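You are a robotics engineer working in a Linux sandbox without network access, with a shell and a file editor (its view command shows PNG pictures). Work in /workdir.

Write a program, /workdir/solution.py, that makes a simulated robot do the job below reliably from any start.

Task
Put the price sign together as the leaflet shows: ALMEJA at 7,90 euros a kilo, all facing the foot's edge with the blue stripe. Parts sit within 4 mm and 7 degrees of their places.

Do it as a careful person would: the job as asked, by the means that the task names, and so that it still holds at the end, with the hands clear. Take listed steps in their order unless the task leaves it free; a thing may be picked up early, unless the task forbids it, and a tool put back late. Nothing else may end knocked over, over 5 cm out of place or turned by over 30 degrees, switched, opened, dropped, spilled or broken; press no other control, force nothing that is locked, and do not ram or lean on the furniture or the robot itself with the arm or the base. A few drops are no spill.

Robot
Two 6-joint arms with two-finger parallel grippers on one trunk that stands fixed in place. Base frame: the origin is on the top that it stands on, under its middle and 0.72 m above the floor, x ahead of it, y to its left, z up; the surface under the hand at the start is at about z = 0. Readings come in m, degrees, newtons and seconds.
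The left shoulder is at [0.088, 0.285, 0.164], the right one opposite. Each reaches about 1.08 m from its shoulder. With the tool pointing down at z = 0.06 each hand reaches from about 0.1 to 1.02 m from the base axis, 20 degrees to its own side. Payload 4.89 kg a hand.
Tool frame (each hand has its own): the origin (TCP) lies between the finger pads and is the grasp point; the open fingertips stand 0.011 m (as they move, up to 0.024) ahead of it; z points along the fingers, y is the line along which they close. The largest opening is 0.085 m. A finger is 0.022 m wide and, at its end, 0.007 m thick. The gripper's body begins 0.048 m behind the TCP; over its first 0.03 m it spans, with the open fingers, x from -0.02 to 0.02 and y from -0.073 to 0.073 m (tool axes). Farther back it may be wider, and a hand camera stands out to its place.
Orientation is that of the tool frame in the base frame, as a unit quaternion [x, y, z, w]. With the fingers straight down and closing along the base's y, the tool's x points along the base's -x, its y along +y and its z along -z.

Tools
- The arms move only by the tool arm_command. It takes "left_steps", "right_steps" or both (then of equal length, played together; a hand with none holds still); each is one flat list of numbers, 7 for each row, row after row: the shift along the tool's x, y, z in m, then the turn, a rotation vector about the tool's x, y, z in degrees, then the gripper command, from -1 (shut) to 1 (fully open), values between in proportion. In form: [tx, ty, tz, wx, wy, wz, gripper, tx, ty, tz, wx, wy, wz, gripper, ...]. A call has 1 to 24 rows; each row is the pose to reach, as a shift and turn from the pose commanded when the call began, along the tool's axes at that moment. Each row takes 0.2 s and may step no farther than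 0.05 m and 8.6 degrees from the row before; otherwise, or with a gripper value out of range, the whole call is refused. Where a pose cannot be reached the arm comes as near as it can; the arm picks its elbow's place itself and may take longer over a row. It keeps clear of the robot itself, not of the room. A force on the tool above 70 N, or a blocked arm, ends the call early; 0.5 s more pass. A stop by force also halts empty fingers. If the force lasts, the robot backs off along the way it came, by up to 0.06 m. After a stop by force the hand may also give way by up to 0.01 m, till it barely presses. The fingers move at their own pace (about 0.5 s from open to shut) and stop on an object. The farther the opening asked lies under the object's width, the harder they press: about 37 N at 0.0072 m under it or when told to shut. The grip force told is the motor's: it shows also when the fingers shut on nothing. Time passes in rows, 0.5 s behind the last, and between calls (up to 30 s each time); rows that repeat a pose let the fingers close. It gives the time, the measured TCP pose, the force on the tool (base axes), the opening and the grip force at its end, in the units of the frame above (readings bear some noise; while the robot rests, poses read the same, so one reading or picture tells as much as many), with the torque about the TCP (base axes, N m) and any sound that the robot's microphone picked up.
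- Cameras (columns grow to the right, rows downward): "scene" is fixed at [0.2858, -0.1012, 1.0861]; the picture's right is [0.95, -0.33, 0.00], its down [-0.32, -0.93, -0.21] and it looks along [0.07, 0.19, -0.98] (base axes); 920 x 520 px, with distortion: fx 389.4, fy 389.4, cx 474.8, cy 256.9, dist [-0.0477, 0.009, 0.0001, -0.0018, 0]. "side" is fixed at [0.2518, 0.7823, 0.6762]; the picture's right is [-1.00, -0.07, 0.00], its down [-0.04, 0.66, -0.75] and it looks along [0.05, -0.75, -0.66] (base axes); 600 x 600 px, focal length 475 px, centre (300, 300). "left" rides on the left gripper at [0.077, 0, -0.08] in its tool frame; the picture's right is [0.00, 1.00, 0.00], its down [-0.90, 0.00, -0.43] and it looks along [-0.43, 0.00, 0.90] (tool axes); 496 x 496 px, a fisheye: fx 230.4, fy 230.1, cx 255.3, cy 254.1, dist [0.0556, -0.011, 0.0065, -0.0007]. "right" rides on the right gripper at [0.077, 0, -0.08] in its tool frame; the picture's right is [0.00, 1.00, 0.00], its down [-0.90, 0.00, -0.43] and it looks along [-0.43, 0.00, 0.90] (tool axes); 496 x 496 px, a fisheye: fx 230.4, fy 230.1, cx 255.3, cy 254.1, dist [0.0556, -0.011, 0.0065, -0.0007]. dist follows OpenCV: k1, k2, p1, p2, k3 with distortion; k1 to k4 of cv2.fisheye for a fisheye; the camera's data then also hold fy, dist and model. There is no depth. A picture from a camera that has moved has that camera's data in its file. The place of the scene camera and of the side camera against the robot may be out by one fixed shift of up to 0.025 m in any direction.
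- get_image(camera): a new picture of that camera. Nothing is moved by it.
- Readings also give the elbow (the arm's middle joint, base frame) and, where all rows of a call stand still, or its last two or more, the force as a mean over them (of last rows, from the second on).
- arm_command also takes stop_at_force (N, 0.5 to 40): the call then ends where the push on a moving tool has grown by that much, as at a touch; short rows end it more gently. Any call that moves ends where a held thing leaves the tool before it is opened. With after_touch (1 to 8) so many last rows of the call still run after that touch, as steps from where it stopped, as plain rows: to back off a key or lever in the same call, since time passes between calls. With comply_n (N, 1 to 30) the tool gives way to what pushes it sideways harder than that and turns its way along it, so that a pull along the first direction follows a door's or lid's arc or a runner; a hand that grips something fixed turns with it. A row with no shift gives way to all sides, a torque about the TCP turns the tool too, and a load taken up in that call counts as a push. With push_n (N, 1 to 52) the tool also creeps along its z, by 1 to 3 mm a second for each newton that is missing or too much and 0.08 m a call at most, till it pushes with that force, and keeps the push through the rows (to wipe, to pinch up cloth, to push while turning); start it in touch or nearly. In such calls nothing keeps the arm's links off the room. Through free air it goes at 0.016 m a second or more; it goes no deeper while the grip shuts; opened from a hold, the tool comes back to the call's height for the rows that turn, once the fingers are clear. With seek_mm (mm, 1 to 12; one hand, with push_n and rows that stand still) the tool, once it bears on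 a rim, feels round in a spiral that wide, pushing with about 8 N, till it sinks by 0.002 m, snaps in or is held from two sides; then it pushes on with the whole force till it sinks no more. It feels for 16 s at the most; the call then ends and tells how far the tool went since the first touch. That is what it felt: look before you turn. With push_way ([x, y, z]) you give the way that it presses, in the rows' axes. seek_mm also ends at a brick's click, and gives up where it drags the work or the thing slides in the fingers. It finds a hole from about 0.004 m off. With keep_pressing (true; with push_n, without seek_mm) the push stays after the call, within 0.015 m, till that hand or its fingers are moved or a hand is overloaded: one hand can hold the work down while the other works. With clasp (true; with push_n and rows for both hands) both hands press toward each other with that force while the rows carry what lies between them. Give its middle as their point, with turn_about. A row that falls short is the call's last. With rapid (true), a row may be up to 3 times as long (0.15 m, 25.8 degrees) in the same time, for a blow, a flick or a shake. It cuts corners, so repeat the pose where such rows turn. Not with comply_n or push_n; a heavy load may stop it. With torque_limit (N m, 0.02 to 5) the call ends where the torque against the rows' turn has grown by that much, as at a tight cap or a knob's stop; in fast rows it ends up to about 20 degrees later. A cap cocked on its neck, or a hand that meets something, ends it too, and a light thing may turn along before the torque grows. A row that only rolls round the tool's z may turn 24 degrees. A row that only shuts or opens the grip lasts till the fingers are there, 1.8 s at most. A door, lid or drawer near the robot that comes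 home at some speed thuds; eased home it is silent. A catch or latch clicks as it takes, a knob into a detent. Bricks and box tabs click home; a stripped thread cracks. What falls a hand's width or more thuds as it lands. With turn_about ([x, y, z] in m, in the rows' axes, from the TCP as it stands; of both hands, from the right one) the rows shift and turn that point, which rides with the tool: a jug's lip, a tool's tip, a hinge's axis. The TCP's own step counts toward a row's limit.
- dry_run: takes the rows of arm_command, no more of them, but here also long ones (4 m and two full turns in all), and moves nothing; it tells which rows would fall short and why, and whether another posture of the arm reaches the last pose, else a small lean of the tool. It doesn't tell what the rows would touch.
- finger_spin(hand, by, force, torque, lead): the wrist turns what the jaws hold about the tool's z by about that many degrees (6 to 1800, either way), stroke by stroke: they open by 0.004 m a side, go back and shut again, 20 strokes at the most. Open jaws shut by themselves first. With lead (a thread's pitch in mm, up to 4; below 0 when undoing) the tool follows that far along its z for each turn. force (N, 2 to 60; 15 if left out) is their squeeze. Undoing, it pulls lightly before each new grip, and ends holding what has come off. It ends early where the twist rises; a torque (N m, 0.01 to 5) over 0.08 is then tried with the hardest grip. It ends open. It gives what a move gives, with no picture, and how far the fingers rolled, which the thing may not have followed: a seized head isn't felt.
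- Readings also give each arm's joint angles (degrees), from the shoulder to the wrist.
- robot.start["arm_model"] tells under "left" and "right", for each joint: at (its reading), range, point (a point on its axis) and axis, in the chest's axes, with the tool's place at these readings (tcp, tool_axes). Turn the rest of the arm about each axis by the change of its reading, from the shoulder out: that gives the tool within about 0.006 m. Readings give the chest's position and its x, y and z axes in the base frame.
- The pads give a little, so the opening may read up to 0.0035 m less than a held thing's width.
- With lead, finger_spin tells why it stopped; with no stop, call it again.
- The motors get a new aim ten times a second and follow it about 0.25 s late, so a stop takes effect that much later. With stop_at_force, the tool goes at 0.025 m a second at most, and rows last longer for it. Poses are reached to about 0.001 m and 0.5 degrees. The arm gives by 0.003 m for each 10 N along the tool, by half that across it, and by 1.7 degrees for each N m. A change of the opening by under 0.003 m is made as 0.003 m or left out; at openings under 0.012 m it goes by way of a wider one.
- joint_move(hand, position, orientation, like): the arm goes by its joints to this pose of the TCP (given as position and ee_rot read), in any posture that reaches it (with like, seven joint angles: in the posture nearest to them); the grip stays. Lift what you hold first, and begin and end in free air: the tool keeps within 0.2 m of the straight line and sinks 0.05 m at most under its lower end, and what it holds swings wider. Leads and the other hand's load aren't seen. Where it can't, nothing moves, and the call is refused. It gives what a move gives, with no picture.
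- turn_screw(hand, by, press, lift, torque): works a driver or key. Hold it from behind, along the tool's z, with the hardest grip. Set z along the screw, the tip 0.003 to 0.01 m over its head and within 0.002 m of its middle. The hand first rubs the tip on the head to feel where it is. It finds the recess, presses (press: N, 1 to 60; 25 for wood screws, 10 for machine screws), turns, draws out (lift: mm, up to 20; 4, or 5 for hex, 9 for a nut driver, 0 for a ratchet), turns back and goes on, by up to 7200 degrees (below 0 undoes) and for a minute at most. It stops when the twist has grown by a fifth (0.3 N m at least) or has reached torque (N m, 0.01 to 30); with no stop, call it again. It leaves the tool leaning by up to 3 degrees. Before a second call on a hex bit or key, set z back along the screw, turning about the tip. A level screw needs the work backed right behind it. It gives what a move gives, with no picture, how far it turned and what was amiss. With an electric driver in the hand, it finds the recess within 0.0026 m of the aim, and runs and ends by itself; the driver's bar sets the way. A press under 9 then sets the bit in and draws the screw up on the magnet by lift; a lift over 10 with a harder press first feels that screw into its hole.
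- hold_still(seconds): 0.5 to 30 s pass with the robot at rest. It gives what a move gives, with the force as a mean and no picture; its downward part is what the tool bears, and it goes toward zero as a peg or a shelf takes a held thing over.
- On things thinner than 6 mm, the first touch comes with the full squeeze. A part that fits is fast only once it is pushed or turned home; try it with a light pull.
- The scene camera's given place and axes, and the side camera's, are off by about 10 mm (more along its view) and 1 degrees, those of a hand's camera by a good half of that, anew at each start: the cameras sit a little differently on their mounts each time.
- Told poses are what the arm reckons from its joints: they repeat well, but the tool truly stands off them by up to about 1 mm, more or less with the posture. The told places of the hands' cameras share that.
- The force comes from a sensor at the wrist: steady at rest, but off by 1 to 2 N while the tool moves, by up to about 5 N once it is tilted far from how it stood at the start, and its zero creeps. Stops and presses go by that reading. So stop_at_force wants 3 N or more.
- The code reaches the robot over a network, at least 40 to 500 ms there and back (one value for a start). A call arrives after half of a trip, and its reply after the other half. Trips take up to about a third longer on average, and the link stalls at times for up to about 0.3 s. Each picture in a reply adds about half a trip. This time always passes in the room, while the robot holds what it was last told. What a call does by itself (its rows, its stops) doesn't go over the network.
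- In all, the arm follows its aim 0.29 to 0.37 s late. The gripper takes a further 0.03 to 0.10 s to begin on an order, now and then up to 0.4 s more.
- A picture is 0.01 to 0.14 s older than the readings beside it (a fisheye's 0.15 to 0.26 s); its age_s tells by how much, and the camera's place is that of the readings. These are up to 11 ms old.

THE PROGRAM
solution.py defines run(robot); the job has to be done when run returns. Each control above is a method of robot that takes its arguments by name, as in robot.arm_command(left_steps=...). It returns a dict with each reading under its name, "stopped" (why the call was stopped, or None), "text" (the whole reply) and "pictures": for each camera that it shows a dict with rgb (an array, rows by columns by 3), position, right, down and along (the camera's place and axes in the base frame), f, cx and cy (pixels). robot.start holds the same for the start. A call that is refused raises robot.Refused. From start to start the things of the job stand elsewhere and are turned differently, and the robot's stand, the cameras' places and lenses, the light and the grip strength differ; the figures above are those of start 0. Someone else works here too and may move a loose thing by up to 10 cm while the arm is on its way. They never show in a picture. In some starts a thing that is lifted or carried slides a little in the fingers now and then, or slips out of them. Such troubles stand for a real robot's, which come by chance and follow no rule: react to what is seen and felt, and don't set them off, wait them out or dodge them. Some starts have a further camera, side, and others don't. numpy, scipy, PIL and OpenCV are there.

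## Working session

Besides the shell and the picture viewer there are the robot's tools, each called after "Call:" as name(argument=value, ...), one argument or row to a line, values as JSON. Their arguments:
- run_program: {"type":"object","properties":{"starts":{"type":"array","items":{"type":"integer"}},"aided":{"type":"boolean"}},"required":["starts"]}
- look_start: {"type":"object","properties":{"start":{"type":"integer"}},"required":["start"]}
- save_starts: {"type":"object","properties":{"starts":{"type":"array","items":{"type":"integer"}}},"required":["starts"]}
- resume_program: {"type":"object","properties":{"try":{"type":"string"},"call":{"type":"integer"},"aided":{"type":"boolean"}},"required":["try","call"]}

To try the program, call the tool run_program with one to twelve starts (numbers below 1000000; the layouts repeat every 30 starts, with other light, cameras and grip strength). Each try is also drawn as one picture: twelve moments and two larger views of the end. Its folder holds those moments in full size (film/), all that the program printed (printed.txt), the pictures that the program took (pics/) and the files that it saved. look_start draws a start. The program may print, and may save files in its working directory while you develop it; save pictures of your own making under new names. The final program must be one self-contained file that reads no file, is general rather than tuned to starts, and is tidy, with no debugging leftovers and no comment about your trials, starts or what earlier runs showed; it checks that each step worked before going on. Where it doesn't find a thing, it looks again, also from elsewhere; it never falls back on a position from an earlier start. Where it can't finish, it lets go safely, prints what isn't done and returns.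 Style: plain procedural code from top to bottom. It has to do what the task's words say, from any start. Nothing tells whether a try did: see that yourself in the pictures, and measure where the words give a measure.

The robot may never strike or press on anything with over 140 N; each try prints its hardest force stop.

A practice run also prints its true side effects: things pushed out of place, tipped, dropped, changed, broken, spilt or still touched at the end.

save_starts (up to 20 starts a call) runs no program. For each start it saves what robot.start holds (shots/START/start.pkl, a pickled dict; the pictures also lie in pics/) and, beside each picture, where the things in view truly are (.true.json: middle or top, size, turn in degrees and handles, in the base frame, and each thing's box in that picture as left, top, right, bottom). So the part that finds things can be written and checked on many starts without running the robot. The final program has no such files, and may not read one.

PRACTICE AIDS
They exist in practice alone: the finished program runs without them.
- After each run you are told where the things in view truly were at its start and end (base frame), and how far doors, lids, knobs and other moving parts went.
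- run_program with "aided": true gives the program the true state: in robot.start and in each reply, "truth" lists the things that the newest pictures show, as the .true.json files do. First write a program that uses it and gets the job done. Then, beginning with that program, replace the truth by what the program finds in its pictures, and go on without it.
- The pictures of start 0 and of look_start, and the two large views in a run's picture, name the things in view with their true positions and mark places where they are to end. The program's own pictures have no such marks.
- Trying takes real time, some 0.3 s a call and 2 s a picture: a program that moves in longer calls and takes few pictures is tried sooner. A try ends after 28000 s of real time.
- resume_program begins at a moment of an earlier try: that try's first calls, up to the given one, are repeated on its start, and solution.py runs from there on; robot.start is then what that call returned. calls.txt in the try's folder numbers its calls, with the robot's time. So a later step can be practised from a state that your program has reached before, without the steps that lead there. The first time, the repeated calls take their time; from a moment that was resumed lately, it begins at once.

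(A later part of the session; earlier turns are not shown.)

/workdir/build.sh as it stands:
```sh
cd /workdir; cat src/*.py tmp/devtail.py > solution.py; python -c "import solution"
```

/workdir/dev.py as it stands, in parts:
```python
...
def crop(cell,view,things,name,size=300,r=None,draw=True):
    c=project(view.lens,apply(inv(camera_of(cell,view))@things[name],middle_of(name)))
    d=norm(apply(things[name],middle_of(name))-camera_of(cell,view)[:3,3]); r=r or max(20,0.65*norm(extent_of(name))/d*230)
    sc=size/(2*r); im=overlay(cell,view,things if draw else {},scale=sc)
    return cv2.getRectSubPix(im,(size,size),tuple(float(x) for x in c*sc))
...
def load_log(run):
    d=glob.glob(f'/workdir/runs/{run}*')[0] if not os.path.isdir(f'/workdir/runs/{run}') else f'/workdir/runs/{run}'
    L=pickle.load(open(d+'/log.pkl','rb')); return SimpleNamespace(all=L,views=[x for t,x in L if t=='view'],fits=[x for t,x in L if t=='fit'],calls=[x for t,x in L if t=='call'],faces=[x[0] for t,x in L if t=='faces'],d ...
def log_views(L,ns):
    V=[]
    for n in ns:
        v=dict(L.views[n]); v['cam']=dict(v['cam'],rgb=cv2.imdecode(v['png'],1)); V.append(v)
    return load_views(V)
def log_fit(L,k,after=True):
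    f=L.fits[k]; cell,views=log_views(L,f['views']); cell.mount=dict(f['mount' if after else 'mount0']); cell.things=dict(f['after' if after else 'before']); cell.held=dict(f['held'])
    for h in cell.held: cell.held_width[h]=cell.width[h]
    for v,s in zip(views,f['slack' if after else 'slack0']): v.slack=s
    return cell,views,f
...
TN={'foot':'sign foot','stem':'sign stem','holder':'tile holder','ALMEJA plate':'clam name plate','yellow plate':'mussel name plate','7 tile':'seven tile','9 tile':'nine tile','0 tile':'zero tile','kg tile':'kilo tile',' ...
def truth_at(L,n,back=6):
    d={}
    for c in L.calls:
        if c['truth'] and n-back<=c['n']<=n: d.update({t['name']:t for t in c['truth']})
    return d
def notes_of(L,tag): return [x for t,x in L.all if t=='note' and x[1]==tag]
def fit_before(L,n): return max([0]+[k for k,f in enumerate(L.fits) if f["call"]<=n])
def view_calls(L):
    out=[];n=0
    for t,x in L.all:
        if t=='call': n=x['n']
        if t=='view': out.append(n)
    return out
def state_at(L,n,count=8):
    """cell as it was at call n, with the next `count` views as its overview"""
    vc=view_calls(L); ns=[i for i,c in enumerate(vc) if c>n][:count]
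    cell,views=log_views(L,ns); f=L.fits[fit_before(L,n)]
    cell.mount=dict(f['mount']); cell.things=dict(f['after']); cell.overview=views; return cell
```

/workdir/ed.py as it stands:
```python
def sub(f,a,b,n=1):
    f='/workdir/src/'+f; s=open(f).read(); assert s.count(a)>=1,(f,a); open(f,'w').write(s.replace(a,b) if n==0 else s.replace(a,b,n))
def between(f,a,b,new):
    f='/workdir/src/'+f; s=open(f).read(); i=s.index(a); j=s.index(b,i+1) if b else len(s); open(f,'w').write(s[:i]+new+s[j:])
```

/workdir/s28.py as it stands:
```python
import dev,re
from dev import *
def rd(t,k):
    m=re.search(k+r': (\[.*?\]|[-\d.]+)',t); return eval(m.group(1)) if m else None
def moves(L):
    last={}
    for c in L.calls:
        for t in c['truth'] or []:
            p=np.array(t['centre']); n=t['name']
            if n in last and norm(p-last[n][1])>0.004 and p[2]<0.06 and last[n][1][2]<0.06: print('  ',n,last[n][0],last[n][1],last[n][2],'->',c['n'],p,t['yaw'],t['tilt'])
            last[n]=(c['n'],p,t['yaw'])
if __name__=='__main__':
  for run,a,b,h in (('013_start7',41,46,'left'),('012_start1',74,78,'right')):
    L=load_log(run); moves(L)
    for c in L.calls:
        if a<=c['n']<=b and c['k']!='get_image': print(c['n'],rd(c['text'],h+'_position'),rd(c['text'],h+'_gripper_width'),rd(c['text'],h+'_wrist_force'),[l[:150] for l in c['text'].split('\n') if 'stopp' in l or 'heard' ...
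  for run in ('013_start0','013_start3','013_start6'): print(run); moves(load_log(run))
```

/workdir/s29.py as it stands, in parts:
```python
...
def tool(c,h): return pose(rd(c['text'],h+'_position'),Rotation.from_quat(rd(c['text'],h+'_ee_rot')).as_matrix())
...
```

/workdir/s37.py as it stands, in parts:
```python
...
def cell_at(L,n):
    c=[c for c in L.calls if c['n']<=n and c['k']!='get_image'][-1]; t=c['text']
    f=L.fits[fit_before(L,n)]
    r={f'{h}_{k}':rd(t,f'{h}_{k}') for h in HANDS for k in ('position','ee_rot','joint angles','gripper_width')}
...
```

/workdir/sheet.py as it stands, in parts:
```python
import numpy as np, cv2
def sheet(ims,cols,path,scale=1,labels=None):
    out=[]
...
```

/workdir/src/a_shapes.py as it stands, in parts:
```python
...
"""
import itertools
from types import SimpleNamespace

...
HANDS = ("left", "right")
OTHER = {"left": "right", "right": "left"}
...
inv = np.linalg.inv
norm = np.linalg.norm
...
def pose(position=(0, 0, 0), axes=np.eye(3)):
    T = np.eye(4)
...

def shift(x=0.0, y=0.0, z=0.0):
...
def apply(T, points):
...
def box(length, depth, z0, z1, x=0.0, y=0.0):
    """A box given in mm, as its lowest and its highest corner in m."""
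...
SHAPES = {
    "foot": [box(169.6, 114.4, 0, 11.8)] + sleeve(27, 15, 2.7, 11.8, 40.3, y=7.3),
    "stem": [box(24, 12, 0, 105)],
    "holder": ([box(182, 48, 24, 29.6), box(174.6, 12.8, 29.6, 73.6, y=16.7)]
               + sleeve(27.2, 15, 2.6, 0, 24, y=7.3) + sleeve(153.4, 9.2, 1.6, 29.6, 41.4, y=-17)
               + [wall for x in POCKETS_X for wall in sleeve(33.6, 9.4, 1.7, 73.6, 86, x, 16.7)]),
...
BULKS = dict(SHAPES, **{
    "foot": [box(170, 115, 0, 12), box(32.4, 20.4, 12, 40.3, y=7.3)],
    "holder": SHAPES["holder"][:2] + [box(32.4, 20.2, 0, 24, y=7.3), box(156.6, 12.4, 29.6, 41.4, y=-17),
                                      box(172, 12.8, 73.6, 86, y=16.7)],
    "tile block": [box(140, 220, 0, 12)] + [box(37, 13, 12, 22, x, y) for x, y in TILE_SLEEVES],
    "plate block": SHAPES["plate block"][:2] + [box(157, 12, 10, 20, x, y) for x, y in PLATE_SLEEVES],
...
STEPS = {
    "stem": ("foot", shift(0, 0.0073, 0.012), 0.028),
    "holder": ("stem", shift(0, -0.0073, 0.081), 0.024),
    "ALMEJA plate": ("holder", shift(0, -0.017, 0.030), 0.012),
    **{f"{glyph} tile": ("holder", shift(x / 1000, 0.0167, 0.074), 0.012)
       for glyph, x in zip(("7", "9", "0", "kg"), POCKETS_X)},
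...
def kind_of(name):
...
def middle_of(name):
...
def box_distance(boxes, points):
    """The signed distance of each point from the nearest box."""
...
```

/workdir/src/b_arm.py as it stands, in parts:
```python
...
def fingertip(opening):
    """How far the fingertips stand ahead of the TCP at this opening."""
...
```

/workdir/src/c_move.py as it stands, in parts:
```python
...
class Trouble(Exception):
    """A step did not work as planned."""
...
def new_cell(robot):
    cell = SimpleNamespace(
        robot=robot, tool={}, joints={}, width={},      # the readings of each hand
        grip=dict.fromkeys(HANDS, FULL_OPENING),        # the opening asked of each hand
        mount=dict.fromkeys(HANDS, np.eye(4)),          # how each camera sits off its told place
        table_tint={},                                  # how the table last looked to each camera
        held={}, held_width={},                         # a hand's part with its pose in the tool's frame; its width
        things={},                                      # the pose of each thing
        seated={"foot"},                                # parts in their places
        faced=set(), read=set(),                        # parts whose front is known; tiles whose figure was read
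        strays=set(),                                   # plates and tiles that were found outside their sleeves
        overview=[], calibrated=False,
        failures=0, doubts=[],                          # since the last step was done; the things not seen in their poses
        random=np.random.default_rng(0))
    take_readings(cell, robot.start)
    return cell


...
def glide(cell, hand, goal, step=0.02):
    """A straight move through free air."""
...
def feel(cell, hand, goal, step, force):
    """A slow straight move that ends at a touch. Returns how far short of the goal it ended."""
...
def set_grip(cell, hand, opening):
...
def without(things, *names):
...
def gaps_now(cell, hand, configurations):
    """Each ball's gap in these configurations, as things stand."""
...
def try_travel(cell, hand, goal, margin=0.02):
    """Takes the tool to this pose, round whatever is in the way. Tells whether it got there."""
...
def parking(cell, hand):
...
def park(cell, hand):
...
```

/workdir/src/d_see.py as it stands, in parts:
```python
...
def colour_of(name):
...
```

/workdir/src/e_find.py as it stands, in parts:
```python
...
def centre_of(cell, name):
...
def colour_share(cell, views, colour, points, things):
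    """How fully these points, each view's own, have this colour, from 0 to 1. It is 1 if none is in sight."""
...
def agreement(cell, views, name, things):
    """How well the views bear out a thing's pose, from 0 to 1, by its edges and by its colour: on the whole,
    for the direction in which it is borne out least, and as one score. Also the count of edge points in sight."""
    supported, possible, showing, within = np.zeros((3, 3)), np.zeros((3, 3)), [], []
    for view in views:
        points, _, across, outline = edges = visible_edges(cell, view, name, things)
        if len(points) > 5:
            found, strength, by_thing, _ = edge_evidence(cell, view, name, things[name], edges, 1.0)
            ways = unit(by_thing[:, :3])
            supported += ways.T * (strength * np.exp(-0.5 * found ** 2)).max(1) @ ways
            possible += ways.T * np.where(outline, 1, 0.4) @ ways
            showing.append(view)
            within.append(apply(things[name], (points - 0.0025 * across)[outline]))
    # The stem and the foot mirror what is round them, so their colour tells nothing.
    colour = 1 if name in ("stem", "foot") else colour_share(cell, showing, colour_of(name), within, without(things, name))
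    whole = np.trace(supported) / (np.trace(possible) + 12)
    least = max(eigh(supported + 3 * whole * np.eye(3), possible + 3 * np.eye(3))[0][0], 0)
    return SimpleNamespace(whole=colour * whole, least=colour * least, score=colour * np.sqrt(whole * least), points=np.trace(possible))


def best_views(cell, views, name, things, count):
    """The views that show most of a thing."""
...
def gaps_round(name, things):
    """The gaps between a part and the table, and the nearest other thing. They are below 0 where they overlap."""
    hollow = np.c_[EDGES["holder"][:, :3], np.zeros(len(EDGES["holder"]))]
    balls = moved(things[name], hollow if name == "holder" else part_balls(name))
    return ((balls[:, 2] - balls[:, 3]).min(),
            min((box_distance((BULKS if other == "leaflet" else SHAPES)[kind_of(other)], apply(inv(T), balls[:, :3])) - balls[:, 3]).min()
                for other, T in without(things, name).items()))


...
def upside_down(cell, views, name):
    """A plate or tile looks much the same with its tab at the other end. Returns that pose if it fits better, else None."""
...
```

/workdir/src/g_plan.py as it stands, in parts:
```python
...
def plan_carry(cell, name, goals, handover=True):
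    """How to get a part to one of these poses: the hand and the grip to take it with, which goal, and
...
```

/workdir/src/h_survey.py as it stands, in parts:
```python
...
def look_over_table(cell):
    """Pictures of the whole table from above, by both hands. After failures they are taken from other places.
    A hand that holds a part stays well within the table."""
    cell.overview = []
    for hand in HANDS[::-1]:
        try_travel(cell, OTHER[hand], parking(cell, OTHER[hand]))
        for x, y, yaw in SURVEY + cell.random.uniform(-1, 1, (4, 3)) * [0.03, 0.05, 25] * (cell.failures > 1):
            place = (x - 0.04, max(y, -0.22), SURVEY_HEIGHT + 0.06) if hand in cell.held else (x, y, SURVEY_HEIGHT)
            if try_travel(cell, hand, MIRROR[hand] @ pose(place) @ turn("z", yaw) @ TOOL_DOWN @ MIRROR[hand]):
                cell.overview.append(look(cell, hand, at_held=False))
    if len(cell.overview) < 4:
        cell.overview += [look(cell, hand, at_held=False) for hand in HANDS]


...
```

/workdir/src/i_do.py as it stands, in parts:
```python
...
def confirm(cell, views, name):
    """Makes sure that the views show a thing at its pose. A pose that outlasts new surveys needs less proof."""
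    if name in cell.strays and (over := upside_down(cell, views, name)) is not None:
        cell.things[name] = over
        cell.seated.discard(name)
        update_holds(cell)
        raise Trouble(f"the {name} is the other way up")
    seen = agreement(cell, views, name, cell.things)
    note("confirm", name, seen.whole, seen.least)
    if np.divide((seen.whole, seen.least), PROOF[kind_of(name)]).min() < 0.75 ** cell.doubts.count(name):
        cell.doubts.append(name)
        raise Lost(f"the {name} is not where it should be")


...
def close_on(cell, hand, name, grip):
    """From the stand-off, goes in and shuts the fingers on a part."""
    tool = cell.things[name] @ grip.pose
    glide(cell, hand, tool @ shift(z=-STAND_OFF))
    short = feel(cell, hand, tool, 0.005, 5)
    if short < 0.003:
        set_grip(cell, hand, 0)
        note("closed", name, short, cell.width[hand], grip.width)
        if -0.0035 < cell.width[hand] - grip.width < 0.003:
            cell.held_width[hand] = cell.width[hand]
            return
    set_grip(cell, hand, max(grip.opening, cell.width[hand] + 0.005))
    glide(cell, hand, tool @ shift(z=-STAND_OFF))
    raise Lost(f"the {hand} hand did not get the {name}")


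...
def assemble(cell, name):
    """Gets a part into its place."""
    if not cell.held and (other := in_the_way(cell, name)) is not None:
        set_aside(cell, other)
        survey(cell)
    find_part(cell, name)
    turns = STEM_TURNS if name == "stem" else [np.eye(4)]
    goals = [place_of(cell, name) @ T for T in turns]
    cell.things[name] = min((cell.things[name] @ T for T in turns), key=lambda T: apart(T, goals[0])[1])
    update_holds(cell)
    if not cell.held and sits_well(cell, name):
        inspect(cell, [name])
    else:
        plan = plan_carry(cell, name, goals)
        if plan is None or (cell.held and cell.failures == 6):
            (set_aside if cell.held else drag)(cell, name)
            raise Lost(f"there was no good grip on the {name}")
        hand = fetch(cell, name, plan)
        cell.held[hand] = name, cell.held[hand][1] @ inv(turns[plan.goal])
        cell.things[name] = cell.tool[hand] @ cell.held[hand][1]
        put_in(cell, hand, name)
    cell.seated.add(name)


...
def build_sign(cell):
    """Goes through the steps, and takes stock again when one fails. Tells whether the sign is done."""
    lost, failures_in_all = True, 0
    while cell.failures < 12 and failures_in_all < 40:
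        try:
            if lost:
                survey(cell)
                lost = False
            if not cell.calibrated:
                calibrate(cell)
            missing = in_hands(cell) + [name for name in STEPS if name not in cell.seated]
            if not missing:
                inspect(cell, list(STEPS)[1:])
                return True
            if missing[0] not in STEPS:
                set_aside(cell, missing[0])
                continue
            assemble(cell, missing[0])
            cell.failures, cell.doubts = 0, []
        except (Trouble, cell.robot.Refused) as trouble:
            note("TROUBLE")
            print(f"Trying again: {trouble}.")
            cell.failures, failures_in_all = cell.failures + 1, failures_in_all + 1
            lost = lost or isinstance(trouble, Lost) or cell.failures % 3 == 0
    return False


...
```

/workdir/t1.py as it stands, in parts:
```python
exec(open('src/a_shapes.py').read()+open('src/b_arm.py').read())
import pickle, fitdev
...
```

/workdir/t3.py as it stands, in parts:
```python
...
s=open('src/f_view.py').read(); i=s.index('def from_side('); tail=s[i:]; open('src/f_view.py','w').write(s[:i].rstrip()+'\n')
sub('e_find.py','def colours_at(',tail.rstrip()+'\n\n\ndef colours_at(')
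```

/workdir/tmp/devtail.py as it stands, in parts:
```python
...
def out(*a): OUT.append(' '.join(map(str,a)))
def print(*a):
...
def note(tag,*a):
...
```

```bash
cd /workdir; cat dev.py | head -120; cat s36.py s37.py
```

```text
import glob,pickle,numpy as np,cv2,sys,time,copy,os
from sheet import sheet
exec(compile(''.join(open(f).read() for f in sorted(glob.glob('/workdir/src/*.py'))),'sol','exec'),globals())
def reply_of(v):
    r={}
    for h in HANDS:
        r[h+'_position']=v['tool'][h][:3,3]; r[h+'_ee_rot']=Rotation.from_matrix(v['tool'][h][:3,:3]).as_quat()
        r[h+'_joint angles']=np.insert(np.degrees(v['joints'][h]),2,0); r[h+'_gripper_width']=v['width'][h]
    r['pictures']={v['hand']:v['cam']}; return r
def load_views(V):
    rb=SimpleNamespace(start=reply_of(V[0])); cell=new_cell(rb); views=[]
    for v in V:
        rb.get_image=lambda camera: reply_of(v); take_readings(cell,reply_of(v))
        views.append(look(cell,v['hand']))
    return cell,views
def load_survey(s):
    V=pickle.load(open(f'/workdir/runs/007_start{s}/survey.pkl','rb')); cell,views=load_views(V)
    return cell,views,{t['name']:t for v in V for t in v['truth']}
def overlay(cell,view,things,names=None,scale=1,box=None,gamma=0.8):
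    im=cv2.resize((255*(view.lens['rgb']/255.)**gamma).astype(np.uint8),None,fx=scale,fy=scale,interpolation=cv2.INTER_CUBIC)
    for n in names or things:
        P,_,_,o=visible_edges(cell,view,n,things)
        uv=project(view.lens,apply(inv(camera_of(cell,view))@things[n],P))
        for u,k in zip((uv+0.5)*scale-0.5,o): cv2.circle(im,(int(u[0]*16),int(u[1]*16)),10,(0,255,0) if k else (255,0,255),-1,cv2.LINE_AA,4)
    return im if box is None else im[int(box[1]*scale):int(box[3]*scale),int(box[0]*scale):int(box[2]*scale)]
def crop(cell,view,things,name,size=300,r=None,draw=True):
    c=project(view.lens,apply(inv(camera_of(cell,view))@things[name],middle_of(name)))
    d=norm(apply(things[name],middle_of(name))-camera_of(cell,view)[:3,3]); r=r or max(20,0.65*norm(extent_of(name))/d*230)
    sc=size/(2*r); im=overlay(cell,view,things if draw else {},scale=sc)
    return cv2.getRectSubPix(im,(size,size),tuple(float(x) for x in c*sc))
def classes(view):
    pal=dict(table=(160,110,60),grey=(200,200,200),black=(0,120,0),blue=(0,0,255),red=(255,0,0),yellow=(255,255,0))
    return np.clip(sum(view.colours[k][...,None]*np.array(c) for k,c in pal.items()),0,255).astype(np.uint8)
def load_log(run):
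    d=glob.glob(f'/workdir/runs/{run}*')[0] if not os.path.isdir(f'/workdir/runs/{run}') else f'/workdir/runs/{run}'
    L=pickle.load(open(d+'/log.pkl','rb')); return SimpleNamespace(all=L,views=[x for t,x in L if t=='view'],fits=[x for t,x in L if t=='fit'],calls=[x for t,x in L if t=='call'],faces=[x[0] for t,x in L if t=='faces'],dir=d)
def log_views(L,ns):
    V=[]
    for n in ns:
        v=dict(L.views[n]); v['cam']=dict(v['cam'],rgb=cv2.imdecode(v['png'],1)); V.append(v)
    return load_views(V)
def log_fit(L,k,after=True):
    f=L.fits[k]; cell,views=log_views(L,f['views']); cell.mount=dict(f['mount' if after else 'mount0']); cell.things=dict(f['after' if after else 'before']); cell.held=dict(f['held'])
    for h in cell.held: cell.held_width[h]=cell.width[h]
    for v,s in zip(views,f['slack' if after else 'slack0']): v.slack=s
    return cell,views,f
def show_fits(L,ks,name=None,size=400,cols=4,r=None,draw=True):
    ims=[];lab=[]
    for k in ks:
        cell,views,f=log_fit(L,k); n=name or list(f['leeways'])[-1]
        for v,i in zip(views,f['views']): ims.append(crop(cell,v,cell.things,n,size,r,draw)); lab.append(f'f{k} v{i} {v.hand[0]}')
    sheet(ims,cols,'/workdir/tmp/s.png',1,lab)
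def list_fits(L):
    for k,f in enumerate(L.fits): print(k,'#',f['call'],f['views'],list(f['leeways'])[-1],len(f['leeways']))
def edge_report(items,name,minn=25):
    """items: list of (cell,view,things)"""
    G={}
    for cell,v,things in items:
        e=visible_edges(cell,v,name,things)
        if len(e[0])<6: continue
        f,s,bt,_=edge_evidence(cell,v,name,things[name],e,1.2)
        for p,a,fi,si,j in zip(e[0],e[1],f,s,bt[:,:3]):
            ax=int(np.argmax(a)); k=tuple(['xyz'[ax]]+[round(p[i]*1000,1) for i in range(3) if i!=ax])
            G.setdefault(k,[]).append((fi,si,np.delete(j,ax)))
    for k in sorted(G):
        F,S,J=map(np.array,zip(*G[k])); d=np.zeros(2)
        if len(F)<minn: continue
        for b in (1.2,1,0.8,0.6,0.5,0.5):
            c=S*np.exp(-0.5*((F-(J@d)[:,None])/b)**2); w=1/(c.sum(1)+0.08)
            A=J.T@(J*(w*c.sum(1))[:,None])+np.eye(2)*1e6; d=np.linalg.solve(A,J.T@(w*(c*F).sum(1)))
        sd=np.sqrt(np.diag(np.linalg.inv(A)))*1000
        if sd.max()<0.35: print('  ',k[0],k[1:],'->',np.round(np.array(k[1:])+d*1000,1),'sd',sd.round(2),len(F))
TN={'foot':'sign foot','stem':'sign stem','holder':'tile holder','ALMEJA plate':'clam name plate','yellow plate':'mussel name plate','7 tile':'seven tile','9 tile':'nine tile','0 tile':'zero tile','kg tile':'kilo tile','2 tile':'two tile','4 tile':'four tile','tile block':'tile block','plate block':'plate block'}
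def truth_at(L,n,back=6):
    d={}
    for c in L.calls:
        if c['truth'] and n-back<=c['n']<=n: d.update({t['name']:t for t in c['truth']})
    return d
def notes_of(L,tag): return [x for t,x in L.all if t=='note' and x[1]==tag]
def fit_before(L,n): return max([0]+[k for k,f in enumerate(L.fits) if f["call"]<=n])
def view_calls(L):
    out=[];n=0
    for t,x in L.all:
        if t=='call': n=x['n']
        if t=='view': out.append(n)
    return out
def state_at(L,n,count=8):
    """cell as it was at call n, with the next `count` views as its overview"""
    vc=view_calls(L); ns=[i for i,c in enumerate(vc) if c>n][:count]
    cell,views=log_views(L,ns); f=L.fits[fit_before(L,n)]
    cell.mount=dict(f['mount']); cell.things=dict(f['after']); cell.overview=views; return cell
# s36.py RUN NAME CALL... : crops of the last fit of NAME at or before each call
from dev import *
L=load_log(sys.argv[1]); name=sys.argv[2]; ims=[]; lab=[]
for n in map(int,sys.argv[3:]):
    k=max(k for k,f in enumerate(L.fits) if f['call']<=n and name in f['leeways'])
    cell,views,f=log_fit(L,k)
    for v,i in zip(views,f['views']): ims.append(crop(cell,v,{name:cell.things[name]},name,330)); lab.append(f'#{f["call"]} v{i} {v.hand[0]}')
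sheet(ims,min(4,len(ims)),'tmp/s.png',1,lab)
from s28 import *
def q_of(t,h): return np.radians(np.delete(rd(t,h+'_joint angles'),2))
def cell_at(L,n):
    c=[c for c in L.calls if c['n']<=n and c['k']!='get_image'][-1]; t=c['text']
    f=L.fits[fit_before(L,n)]
    r={f'{h}_{k}':rd(t,f'{h}_{k}') for h in HANDS for k in ('position','ee_rot','joint angles','gripper_width')}
    cell=new_cell(SimpleNamespace(start=r)); cell.things=dict(f['after']); cell.mount=dict(f['mount']); return cell
if __name__=='__main__':
  for run in sorted(glob.glob('runs/01[234]_*')):
    L=load_log(run[5:])
    for c in L.calls:
        t=c['text'] or ''
        for l in t.split('\n'):
            if 'out of reach' in l or 'would meet' in l:
                h=l.split()[0]; cell=cell_at(L,c['n']); o=OTHER[h]
                a=body_balls(h,cell.joints[h],gripper_balls(cell.width[h])); b=np.vstack([body_balls(o,cell.joints[o],gripper_balls(cell.width[o])),BASE_BALLS[o]])
                g=ball_gaps(a,b); i=g.argmin(); j=ball_gaps(b,a).argmin()
                print(run,c['n'],l[l.find('('):][:110],'gap',g.min().round(3),i,j,np.degrees(cell.joints[o]).round(),np.degrees(cell.joints[h]).round())
  for run,n in (('014_start15',120),('014_start14',517)):
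    L=load_log(run); cell=cell_at(L,n)
    for h in HANDS:
        g=gaps_now(cell,h,[cell.joints[h]])[0]; print(run,h,cell.tool[h][:3,3],np.degrees(cell.joints[h]).round(),g.min().round(4),g.argmin(), find_route(cell,h,PARKS[0]) is not None)
```

```bash
cd /workdir; export OMP_NUM_THREADS=1; cat > t4.py <<'E'
from dev import *
L=load_log('019_start8')
ims=[];lab=[]
for name,n in (('ALMEJA plate',804),):
    k=max(k for k,f in enumerate(L.fits) if f['call']<=n and name in f['leeways'])
    cell,views,f=log_fit(L,k)
    for v,i in zip(views,f['views']): ims.append(crop(cell,v,{name:cell.things[name]},name,400,r=150)); lab.append(f'#{f["call"]} v{i} {v.hand[0]}')
for name,n in (('7 tile',287),('7 tile',396),('0 tile',555),('0 tile',700)):
    k=max(k for k,f in enumerate(L.fits) if f['call']<=n and name in f['leeways'])
    cell,views,f=log_fit(L,k)
    print(name,n,f['call'],truth_at(L,n,25).get(TN[name]), centre_of(cell,name).round(3))
    vc=view_calls(L); ns=[i for i,c in enumerate(vc) if c<=n][-8:]
    c2,vs=log_views(L,ns); c2.mount=cell.mount; t=truth_at(L,n,25)[TN[name]]
    T=pose(t['centre'])@pose(-middle_of(name))
    v=min(vs,key=lambda v:norm(v.told[:3,3]-t['centre']))
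    ims.append(crop(c2,v,{name:T},name,400,r=110,draw=False)); lab.append(f'{name} {n}')
sheet(ims,3,'tmp/s.png',1,lab)
E
python t4.py
```

```text
7 tile 287 287 {'name': 'seven tile', 'centre': [0.229, 0.195, 0.015], 'size': [0.041, 0.006, 0.065], 'yaw': -144.0, 'tilt': 90, 'foot_top_z': [0.012, 0.018]} [0.229 0.195 0.016]
7 tile 396 287 {'name': 'seven tile', 'centre': [0.236, 0.188, 0.015], 'size': [0.041, 0.006, 0.065], 'yaw': -144.0, 'tilt': 90, 'foot_top_z': [0.012, 0.018]} [0.229 0.195 0.016]
0 tile 555 555 {'name': 'zero tile', 'centre': [0.137, 0.06, 0.003], 'size': [0.041, 0.006, 0.065], 'yaw': -17.0, 'tilt': 90, 'foot_top_z': [0.0, 0.006]} [ 0.295 -0.067  0.009]
0 tile 700 672 {'name': 'zero tile', 'centre': [0.137, 0.06, 0.003], 'size': [0.041, 0.006, 0.065], 'yaw': -17.0, 'tilt': 90, 'foot_top_z': [0.0, 0.006]} [ 0.298 -0.068  0.009]
```

View /workdir/tmp/s.png

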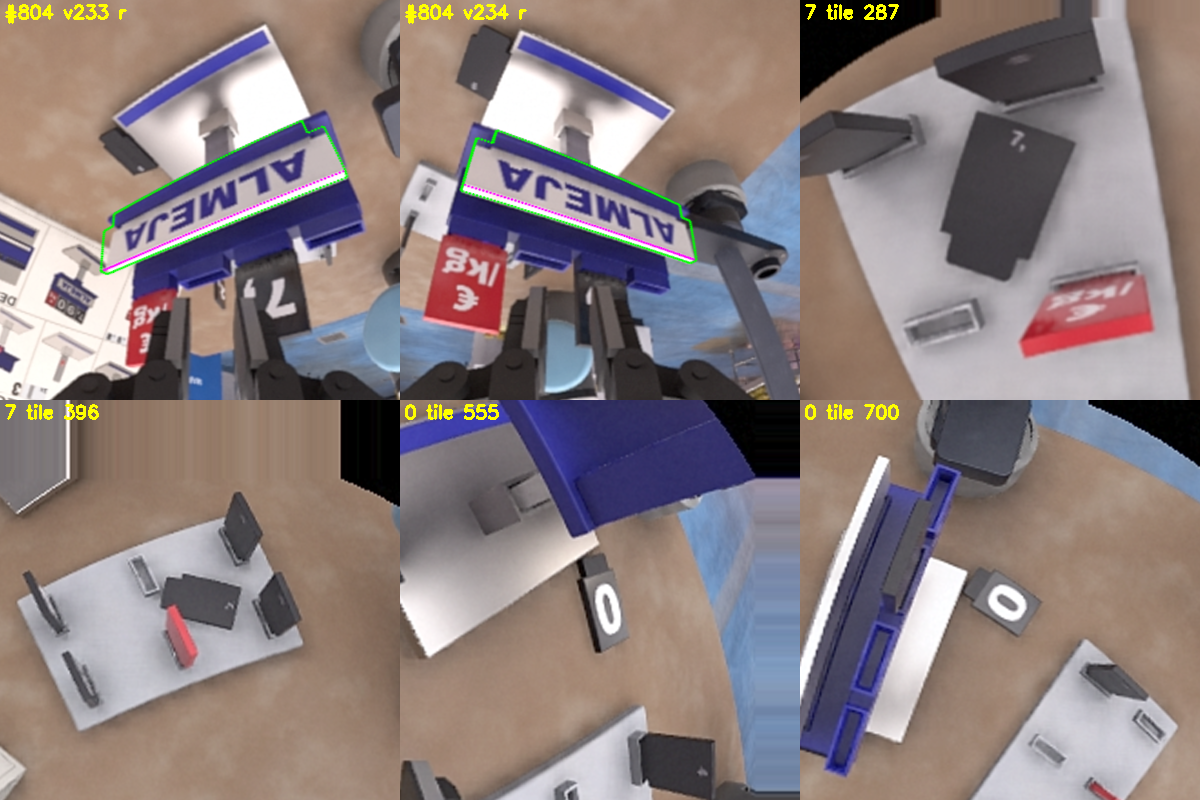

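```bash
cd /workdir; cut -c1-220 runs/019_start19/notes.txt | grep -v "^#[0-9]* \(aim\|print\|figure\|held\|high\|low\)" | sed -n 8,120p
```

```text
#109 plan ALMEJA plate right w6 at[ 0  0 25] lean0 -> w6 at[ 0  0 25] lean0
#115 closed ALMEJA plate 0.0007821 0.0059 0.006 ALMEJA plate:0.90/0.93 ~plate block:0.77/0.75
#119 SOUND heard: thud
== TEST DROP ALMEJA plate
#119 TROUBLE
Trying again: test drop ALMEJA plate.
#142 TROUBLE foot:0.64 leaflet:0.61 ALMEJA plate:0.00 ALMEJA plate:0.03 ALMEJA plate:0.69 wayup:0.59/0.07 ALMEJA plate:0.80/0.17
Trying again: the ALMEJA plate is not where it should be.
#164 plan ALMEJA plate right w46 at[ 0  1 23] lean12 => w6 at[-35   0  25] lean15
#171 closed ALMEJA plate 0.0002536 0 0.046 wayup:0.90/0.55 ALMEJA plate:0.91/0.88 ~plate block:0.78/0.72
#173 TROUBLE
Trying again: the right hand did not get the ALMEJA plate.
#194 TROUBLE foot:0.67 leaflet:0.67 ALMEJA plate:0.30 ALMEJA plate:0.05 ALMEJA plate:0.35 ALMEJA plate:0.35 settle:0.36/0.35/0 wayup:0.29/0.25 ALMEJA plate:0.61/0.14
Trying again: the ALMEJA plate is not where it should be.
#216 TROUBLE foot:0.60 leaflet:0.76 ALMEJA plate:0.36 ALMEJA plate:0.25 ALMEJA plate:0.33 ALMEJA plate:0.45 settle:0.31/0.45/15 wayup:0.00/0.09
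Trying again: the ALMEJA plate is the other way up.
#220 plan ALMEJA plate right w6 at[ 0  0 25] lean7 -> w6 at[ 0  0 25] lean0
#226 TROUBLE settle:0.14/0.10/13 wayup:0.37/0.36 ALMEJA plate:0.18/0.10
Trying again: the ALMEJA plate is not where it should be.
#248 plan ALMEJA plate right w46 at[ 0  1 23] lean0 => w6 at[-35   0  25] lean15
#254 closed ALMEJA plate 0.0007186 0 0.046 wayup:0.19/0.16 ALMEJA plate:0.92/0.92 ~plate block:0.63/0.50
#256 TROUBLE
Trying again: the right hand did not get the ALMEJA plate.
== SKIP ALMEJA plate
#280 plan 7 tile left w6 at[ 0  0 44] lean0 -> w6 at[ 0  0 44] lean0
#287 closed 7 tile 0.0004615 0.0059 0.006 7 tile:0.52/0.50 ~tile block:0.72/0.70 ~foot:0.52/0.46
#291 SOUND heard: thud
== TEST DROP 7 tile
#291 TROUBLE
Trying again: test drop 7 tile.
#318 plan 7 tile left w6 at[ 0  0 52] lean60 -> w6 at[ 0  0 52] lean30
#325 closed 7 tile 0.0004938 0.0059 0.006 wayup:0.55/0.32 7 tile:0.52/0.38 ~tile block:0.77/0.70 ~foot:0.58/0.52 ~holder:0.79/0.79 ~plate block:0.70/0.72
#346 done 7 tile [-0.5, -0.3, -0.1, 0.2, -0.2, -0.5] holder:0.67/0.63 wayup:0.60/0.43 7 tile:0.65/0.55
#346 plan 9 tile left w6 at[ 0  0 44] lean0 -> w6 at[ 0  0 44] lean0
#353 closed 9 tile 0.0007472 0.0059 0.006 9 tile:0.53/0.49 ~tile block:0.72/0.64 ~foot:0.57/0.53
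#357 SOUND heard: thud
== TEST DROP 9 tile
#357 TROUBLE
Trying again: test drop 9 tile.
#381 plan 9 tile left w41 at[ 0  1 38] lean1 => w6 at[ 0  0 44] lean0
#391 closed 9 tile 0.0004118 0.0411 0.041 wayup:0.62/0.43 9 tile:0.63/0.60 ~tile block:0.54/0.50
#395 STOP stopped in row 21 (left hand): the held thing left the tool; the comma
#395 SOUND heard: thud, thud
#395 TROUBLE
Trying again: the 9 tile slipped out of the left hand.
#418 drag 9 tile right [-0.119  0.015  0.   ] 25
#426 TROUBLE
Trying again: there was no good grip on the 9 tile.
#449 drag 9 tile left [-0.088  0.021  0.   ] 40.39
#456 TROUBLE
Trying again: there was no good grip on the 9 tile.
#478 drag 9 tile right [-0.088  0.021  0.   ] 35.12
#486 TROUBLE
Trying again: there was no good grip on the 9 tile.
#491 TROUBLE foot:0.47 foot:0.29
Trying again: the plate block is not to be seen.
#496 TROUBLE foot:0.46 foot:0.29
Trying again: the plate block is not to be seen.
#501 TROUBLE foot:0.46 foot:0.29
Trying again: the plate block is not to be seen.
#506 TROUBLE foot:0.45 foot:0.29
Trying again: the plate block is not to be seen.
#511 TROUBLE foot:0.45 foot:0.29
Trying again: the plate block is not to be seen.
#516 TROUBLE foot:0.45 foot:0.29
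Trying again: the plate block is not to be seen.
#521 TROUBLE foot:0.45 foot:0.28
Trying again: the plate block is not to be seen.
The left hand is not parked: there is no free way for the left hand.
Not done: 9 tile, 0 tile, kg tile.
cpu 456 pics 160 calls 530
```

```bash
cd /workdir; export OMP_NUM_THREADS=1; cat > t4.py <<'E'
from s37 import *
L=load_log('019_start19')
ims=[];lab=[]
vc=view_calls(L)
for name,n in (('ALMEJA plate',142),('ALMEJA plate',171),('ALMEJA plate',254),('9 tile',418),('9 tile',449),('9 tile',478)):
    f=L.fits[fit_before(L,n)]
    t=truth_at(L,n,25).get(TN[name]); print(name,n,t, apply(f['after'][name],middle_of(name)).round(3) if name in f['after'] else None)
    ns=[i for i,c in enumerate(vc) if c<=n][-(8 if 'tile' in name else 1):]
    c2,vs=log_views(L,ns); c2.mount=f['mount']
    T=pose(t['centre'])@pose(-middle_of(name))
    v=min(vs,key=lambda v:norm(v.told[:3,3]-t['centre']))
    ims.append(crop(c2,v,{name:f['after'].get(name,T) if 'plate' in name else T},name,400,r=150 if 'plate' in name else 90,draw='plate' in name)); lab.append(f'{name} {n}')
sheet(ims,3,'tmp/s.png',1,lab)
cell=cell_at(L,500)
for h in HANDS:
    g=gaps_now(cell,h,[cell.joints[h]])[0]; print(h,cell.tool[h][:3,3],np.degrees(cell.joints[h]).round(),g.min().round(4),g.argmin())
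for c in L.calls:
    if 476<c['n']<493: print(c['n'],c['k'],c['kw'],(c['text'] or '')[:150].replace('\n',' | '))
E
python t4.py
```

```text
ALMEJA plate 142 {'name': 'clam name plate', 'centre': [0.418, -0.267, 0.009], 'size': [0.17, 0.006, 0.046], 'yaw': -96.0, 'tilt': 104, 'foot_top_z': [0.0, 0.017]} [ 0.418 -0.265  0.004]
ALMEJA plate 171 {'name': 'clam name plate', 'centre': [0.418, -0.267, 0.009], 'size': [0.17, 0.006, 0.046], 'yaw': -96.0, 'tilt': 104, 'foot_top_z': [0.0, 0.017]} [ 0.418 -0.266  0.01 ]
ALMEJA plate 254 {'name': 'clam name plate', 'centre': [0.449, -0.27, 0.003], 'size': [0.17, 0.006, 0.046], 'yaw': -96.0, 'tilt': 90, 'foot_top_z': [0.0, 0.006]} [ 0.45  -0.269  0.005]
9 tile 418 {'name': 'nine tile', 'centre': [0.26, 0.118, 0.016], 'size': [0.041, 0.006, 0.065], 'yaw': -112.0, 'tilt': 90, 'foot_top_z': [0.013, 0.019]} [0.26  0.118 0.015]
9 tile 449 {'name': 'nine tile', 'centre': [0.233, 0.137, 0.012], 'size': [0.041, 0.006, 0.065], 'yaw': -104.0, 'tilt': 83, 'foot_top_z': [-0.001, 0.025]} [0.234 0.137 0.012]
9 tile 478 {'name': 'nine tile', 'centre': [0.226, 0.138, 0.011], 'size': [0.041, 0.006, 0.065], 'yaw': -104.0, 'tilt': 83, 'foot_top_z': [-0.001, 0.024]} [0.226 0.139 0.011]
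left [0.4769 0.5543 0.3409] [-36. -10. 100.  90.  90.  -0.] 0.0098 8
right [0.093  0.1884 0.0602] [ 85.  38.  84. 101. 119.   9.] -0.0021 161
477 arm_command {} clock: 1652.1 | left_position: [0.2987, 0.1587, 0.1248] | left_ee_rot: [0.0, 0.996, -0.086, -0.031] | left_wrist_force: [-0.2, -0.6, -0.2] | left_mean force: 
478 get_image {'camera': 'left'} taken
479 arm_command {} clock: 1657.7 | left_position: [0.2986, 0.1587, 0.1247] | left_ee_rot: [0.0, 0.996, -0.086, -0.031] | left_wrist_force: [-0.4, -0.7, -0.1] | left_mean force: 
480 arm_command {} clock: 1663.6 | left_position: [0.4004, 0.6546, 0.2977] | left_ee_rot: [-0.507, 0.861, -0.028, 0.011] | left_wrist_force: [-0.1, -0.8, -0.2] | left_ft_torque:
481 arm_command {} clock: 1667.7 | left_position: [0.1935, 0.8376, 0.3414] | left_ee_rot: [-0.707, 0.708, -0.001, 0.001] | left_wrist_force: [0.1, -1.2, 0.0] | left_mean force: 
482 arm_command {} clock: 1674.2 | left_position: [0.1933, 0.8374, 0.3415] | left_ee_rot: [-0.707, 0.708, -0.001, 0.001] | left_wrist_force: [-0.2, -1.0, 0.4] | left_ft_torque: 
483 arm_command {} clock: 1678.3 | left_position: [0.1934, 0.8375, 0.3414] | left_ee_rot: [-0.707, 0.708, -0.001, 0.001] | left_wrist_force: [0.3, -0.9, 0.1] | left_mean force: 
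484 arm_command {'stop_at_force': 3} clock: 1682.9 | left_position: [0.1934, 0.8374, 0.3414] | left_ee_rot: [-0.707, 0.708, -0.001, 0.001] | left_wrist_force: [0.1, -0.9, 0.3] | left_ft_torque: [
485 arm_command {'push_n': 4, 'push_way': [-0.28461557679719773, 0.5038559743368092, 0.8155508142166881]} clock: 1688.7 | left_position: [0.1934, 0.8374, 0.3415] | left_ee_rot: [-0.707, 0.708, -0.001, 0.001] | left_wrist_force: [-0.1, -1.0, 0.2] | left_ft_torque: 
486 arm_command {} clock: 1691.1 | left_position: [0.1934, 0.8374, 0.3415] | left_ee_rot: [-0.707, 0.708, -0.001, 0.001] | left_wrist_force: [0.5, -1.1, 0.2] | left_ft_torque: [
487 arm_command {} clock: 1695.2 | left_position: [0.4771, 0.5556, 0.341] | left_ee_rot: [-0.307, 0.952, 0.002, -0.001] | left_wrist_force: [-0.6, -0.5, 0.1] | left_ft_torque: [
488 arm_command {} clock: 1707.8 | left_position: [0.4769, 0.5543, 0.3409] | left_ee_rot: [-0.303, 0.953, 0.001, 0.0] | left_wrist_force: [-0.4, -0.5, 0.3] | left_ft_torque: [0.
489 arm_command {} clock: 1712.5 | left_position: [0.4769, 0.5544, 0.3409] | left_ee_rot: [-0.303, 0.953, 0.001, 0.0] | left_wrist_force: [-0.4, -0.5, 0.2] | left_ft_torque: [0.
490 get_image {'camera': 'left'} taken
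491 get_image {'camera': 'right'} taken
492 arm_command {} clock: 1716.4 | left_position: [0.4769, 0.5544, 0.3409] | left_ee_rot: [-0.303, 0.953, 0.001, 0.0] | left_wrist_force: [-0.2, -0.4, -0.2] | left_ft_torque: [0
```

View /workdir/tmp/s.png

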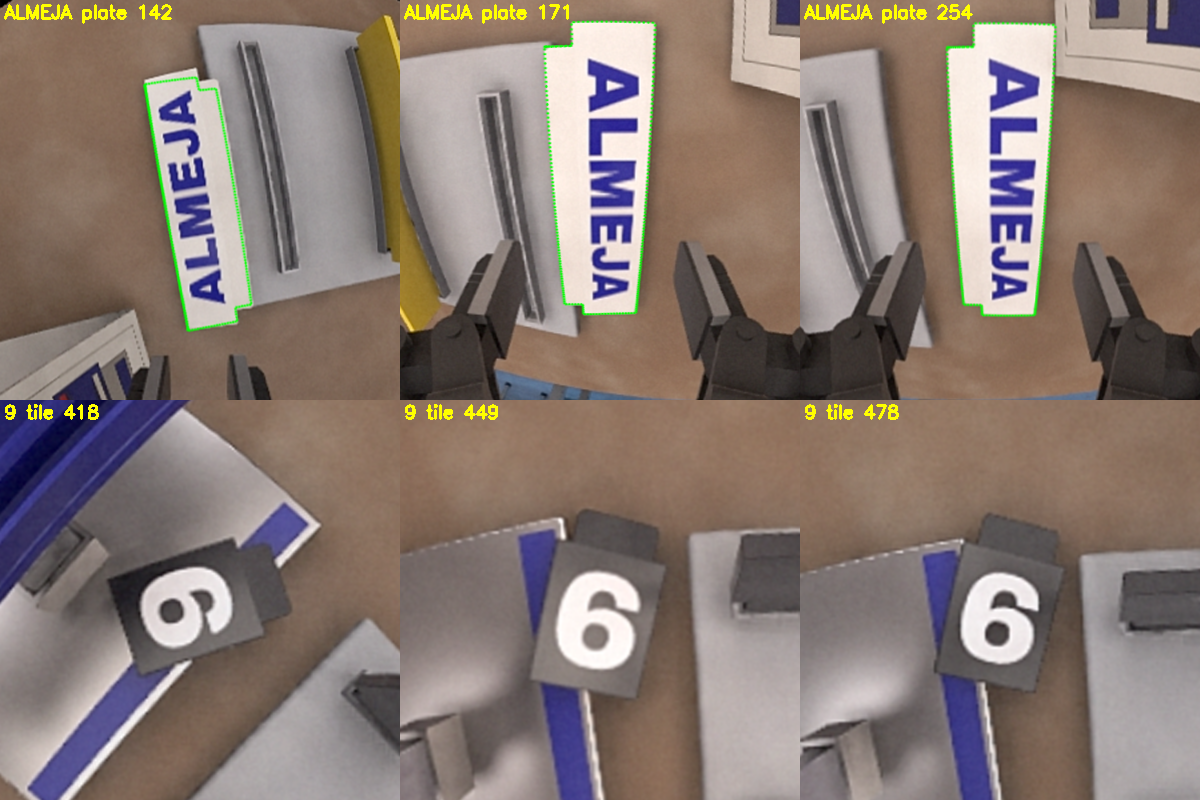

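```bash
cd /workdir; export OMP_NUM_THREADS=1; cat > e1.py <<'E'
from ed import *
# A: no flip test for seated parts; plate in shade
sub('src/i_do.py','''    if name in cell.strays and (over := upside_down(cell, views, name)) is not None:
        cell.things[name] = over
        cell.seated.discard(name)
''','''    if name in cell.strays - cell.seated and (over := upside_down(cell, views, name)) is not None:
        cell.things[name] = over
''')
sub('src/e_find.py','''    # The stem and the foot mirror what is round them, so their colour tells nothing.
    colour = 1 if name in ("stem", "foot") else colour_share(cell, showing, colour_of(name), within, without(things, name))
''','''    # Colour tells nothing of the stem and the foot, which mirror what is round them, or of the plate in the holder's shade.
    telling = name not in {"stem", "foot"} | cell.seated & {"ALMEJA plate"}
    colour = colour_share(cell, showing, colour_of(name), within, without(things, name)) if telling else 1
''')
sub('src/e_find.py','''    return ((balls[:, 2] - balls[:, 3]).min(),
            min((box_distance((BULKS if other == "leaflet" else SHAPES)[kind_of(other)], apply(inv(T), balls[:, :3])) - balls[:, 3]).min()
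                for other, T in without(things, name).items()))
''','''    solids = dict(SHAPES, leaflet=[box(400, 150, 0, 297, y=80)])
    return ((balls[:, 2] - balls[:, 3]).min(),
            min((box_distance(solids[kind_of(other)], apply(inv(T), balls[:, :3])) - balls[:, 3]).min()
                for other, T in without(things, name).items()))
''')
# deep pinch
sub('src/i_do.py','''    if short < 0.003:
        set_grip(cell, hand, 0)
''','''    if short < 0.003:
        if grip.width > 0.04 and name != "holder" and abs(grip.pose[1, 2]) > 0.6:
            # A flat part has little edge to hold by. The fingertips feel for what it lies on, and shut just over that.
            advance = fingertip(grip.width) - fingertip(grip.opening)
            feel(cell, hand, tool @ shift(z=advance + 0.004), 0.001, 3)
            note("floor", (inv(tool) @ cell.tool[hand])[2, 3] - advance)
            glide(cell, hand, cell.tool[hand] @ shift(z=-advance - 0.0005))
        set_grip(cell, hand, 0)
''')
# parking order
sub('src/h_survey.py','''    for hand in HANDS[::-1]:
        try_travel(cell, OTHER[hand], parking(cell, OTHER[hand]))
''','''    for hand in sorted(HANDS, key=lambda hand: -cell.tool[hand][2, 3]):
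        with contextlib.suppress(Lost):
            park(cell, OTHER[hand])
''')
sub('src/a_shapes.py','import itertools\n','import contextlib\nimport itertools\n')
# put off
sub('src/i_do.py','''        plan = plan_carry(cell, name, goals)
        if plan is None or''','''        plan = plan_carry(cell, name, goals)
        if plan is None and kind_of(name) == "tile" and not cell.held and name not in cell.put_off:
            cell.put_off.add(name)
            raise Trouble(f"the {name} has to wait till the other tiles have made room")
        if plan is None or''')
sub('src/i_do.py','''[name for name in STEPS if name not in cell.seated]
            if not missing''','''sorted(without(STEPS, *cell.seated), key=lambda name: name in cell.put_off)
            if not missing''')
sub('src/c_move.py','''        overview=[], calibrated''','''        put_off=set(),                                  # tiles that go in after the others
        overview=[], calibrated''')
E
python e1.py; sh build.sh; sed -n '/^def search_large/,/^def search(/p' src/h_survey.py
```

```text
def search_large(cell, name):
    """Makes sure of the foot, a block or the leaflet: where it was, or else anywhere on the table."""
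    known = [cell.things[name]] if name in cell.things else []
    score = locate(cell, name, known, ON_TABLE, FINE, FOUND)
    if score < SURE:
        poses = guesses(cell, cell.overview, name, without(resting(cell), name), 3)
        if name == "leaflet":
            spread, blurs = LOOSE, (20, 12, 8, *COARSE)
        else:
            spread, blurs, poses = ON_TABLE, COARSE, [T for T in poses if all(T[:3, 0] @ old[:3, 0] > 0 for old in known)]
        if not locate(cell, name, poses + known, spread, blurs, max(score, FOUND)) and not score:
            raise Lost(f"the {name} is not to be seen")
    if name == "leaflet":
        cell.things[name] = facing(cell.things[name], centre_of(cell, name) + UP)


def search(cell, name):Traceback (most recent call last):
  File "/workdir/e1.py", line 3, in <module>
    sub('src/i_do.py','''    if name in cell.strays and (over := upside_down(cell, views, name)) is not None:
    ~~~^^^^^^^^^^^^^^^^^^^^^^^^^^^^^^^^^^^^^^^^^^^^^^^^^^^^^^^^^^^^^^^^^^^^^^^^^^^^^^^^^^^^^^^^^^^^^^^^^^^^^^
            cell.things[name] = over
            ^^^^^^^^^^^^^^^^^^^^^^^^
    ...<2 lines>...
            cell.things[name] = over
            ^^^^^^^^^^^^^^^^^^^^^^^^
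    ''')
    ^^^^
  File "/workdir/ed.py", line 2, in sub
    f='/workdir/src/'+f; s=open(f).read(); assert s.count(a)>=1,(f,a); open(f,'w').write(s.replace(a,b) if n==0 else s.replace(a,b,n))
                           ~~~~^^^
FileNotFoundError: [Errno 2] No such file or directory: '/workdir/src/src/i_do.py'
```

```bash
cd /workdir; export OMP_NUM_THREADS=1; diff -rq src bak/src_018; cat ed.py; sed -i "s#'src/#'#" e1.py; python e1.py && sh build.sh; diff -r bak/src_018 src
```

```text
def sub(f,a,b,n=1):
    f='/workdir/src/'+f; s=open(f).read(); assert s.count(a)>=1,(f,a); open(f,'w').write(s.replace(a,b) if n==0 else s.replace(a,b,n))
def between(f,a,b,new):
    f='/workdir/src/'+f; s=open(f).read(); i=s.index(a); j=s.index(b,i+1) if b else len(s); open(f,'w').write(s[:i]+new+s[j:])
diff -r bak/src_018/a_shapes.py src/a_shapes.py
7a8
> import contextlib
diff -r bak/src_018/c_move.py src/c_move.py
24a25
>         put_off=set(),                                  # tiles that go in after the others
diff -r bak/src_018/e_find.py src/e_find.py
105,106c105,107
<     # The stem and the foot mirror what is round them, so their colour tells nothing.
<     colour = 1 if name in ("stem", "foot") else colour_share(cell, showing, colour_of(name), within, without(things, name))
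---
>     # Colour tells nothing of the stem and the foot, which mirror what is round them, or of the plate in the holder's shade.
>     telling = name not in {"stem", "foot"} | cell.seated & {"ALMEJA plate"}
>     colour = colour_share(cell, showing, colour_of(name), within, without(things, name)) if telling else 1
131a133
>     solids = dict(SHAPES, leaflet=[box(400, 150, 0, 297, y=80)])
133c135
<             min((box_distance((BULKS if other == "leaflet" else SHAPES)[kind_of(other)], apply(inv(T), balls[:, :3])) - balls[:, 3]).min()
---
>             min((box_distance(solids[kind_of(other)], apply(inv(T), balls[:, :3])) - balls[:, 3]).min()
diff -r bak/src_018/h_survey.py src/h_survey.py
18,19c18,20
<     for hand in HANDS[::-1]:
<         try_travel(cell, OTHER[hand], parking(cell, OTHER[hand]))
---
>     for hand in sorted(HANDS, key=lambda hand: -cell.tool[hand][2, 3]):
>         with contextlib.suppress(Lost):
>             park(cell, OTHER[hand])
diff -r bak/src_018/i_do.py src/i_do.py
23c23
<     if name in cell.strays and (over := upside_down(cell, views, name)) is not None:
---
>     if name in cell.strays - cell.seated and (over := upside_down(cell, views, name)) is not None:
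25d24
<         cell.seated.discard(name)
96a96,101
>         if grip.width > 0.04 and name != "holder" and abs(grip.pose[1, 2]) > 0.6:
>             # A flat part has little edge to hold by. The fingertips feel for what it lies on, and shut just over that.
>             advance = fingertip(grip.width) - fingertip(grip.opening)
>             feel(cell, hand, tool @ shift(z=advance + 0.004), 0.001, 3)
>             note("floor", (inv(tool) @ cell.tool[hand])[2, 3] - advance)
>             glide(cell, hand, cell.tool[hand] @ shift(z=-advance - 0.0005))
297a303,305
>         if plan is None and kind_of(name) == "tile" and not cell.held and name not in cell.put_off:
>             cell.put_off.add(name)
>             raise Trouble(f"the {name} has to wait till the other tiles have made room")
320c328
<             missing = in_hands(cell) + [name for name in STEPS if name not in cell.seated]
---
>             missing = in_hands(cell) + sorted(without(STEPS, *cell.seated), key=lambda name: name in cell.put_off)
```

```bash
cd /workdir; export OMP_NUM_THREADS=1; cat > t4.py <<'E'
from dev import *
for run in ('019_start8','019_start13','019_start10','018_start22','018_start29','018_start28','018_start27'):
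    L=load_log(run); out=[]
    for n,tag,a in notes_of(L,'TROUBLE')[::2]:
        try: cell=state_at(L,n)
        except Exception: continue
        if 'holder' not in cell.things or centre_of(cell,'holder')[2]<0.12: continue
        sc=[agreement(cell,best_views(cell,cell.overview,k,cell.things,4),k,cell.things).score for k in ('foot','holder')]
        out.append(f'{n}:{sc[0]:.2f}/{sc[1]:.2f}')
    print(run,*out)
E
python t4.py
```

```text
019_start8 262:0.52/0.55 321:0.68/0.61 375:0.57/0.59 428:0.59/0.56 534:0.52/0.63 588:0.63/0.58 648:0.59/0.58 706:0.66/0.61 804:0.63/0.50 847:0.48/0.00 886:0.50/0.00 924:0.50/0.00 964:0.44/0.00 1003:0.50/0.00
019_start13 126:0.53/0.68 158:0.57/0.69 260:0.53/0.63 367:0.52/0.67 476:0.56/0.66 575:0.56/0.62
019_start10 198:0.56/0.58 266:0.61/0.59 354:0.62/0.59 505:0.59/0.55
018_start22 144:0.58/0.55
018_start29
018_start28
018_start27
```

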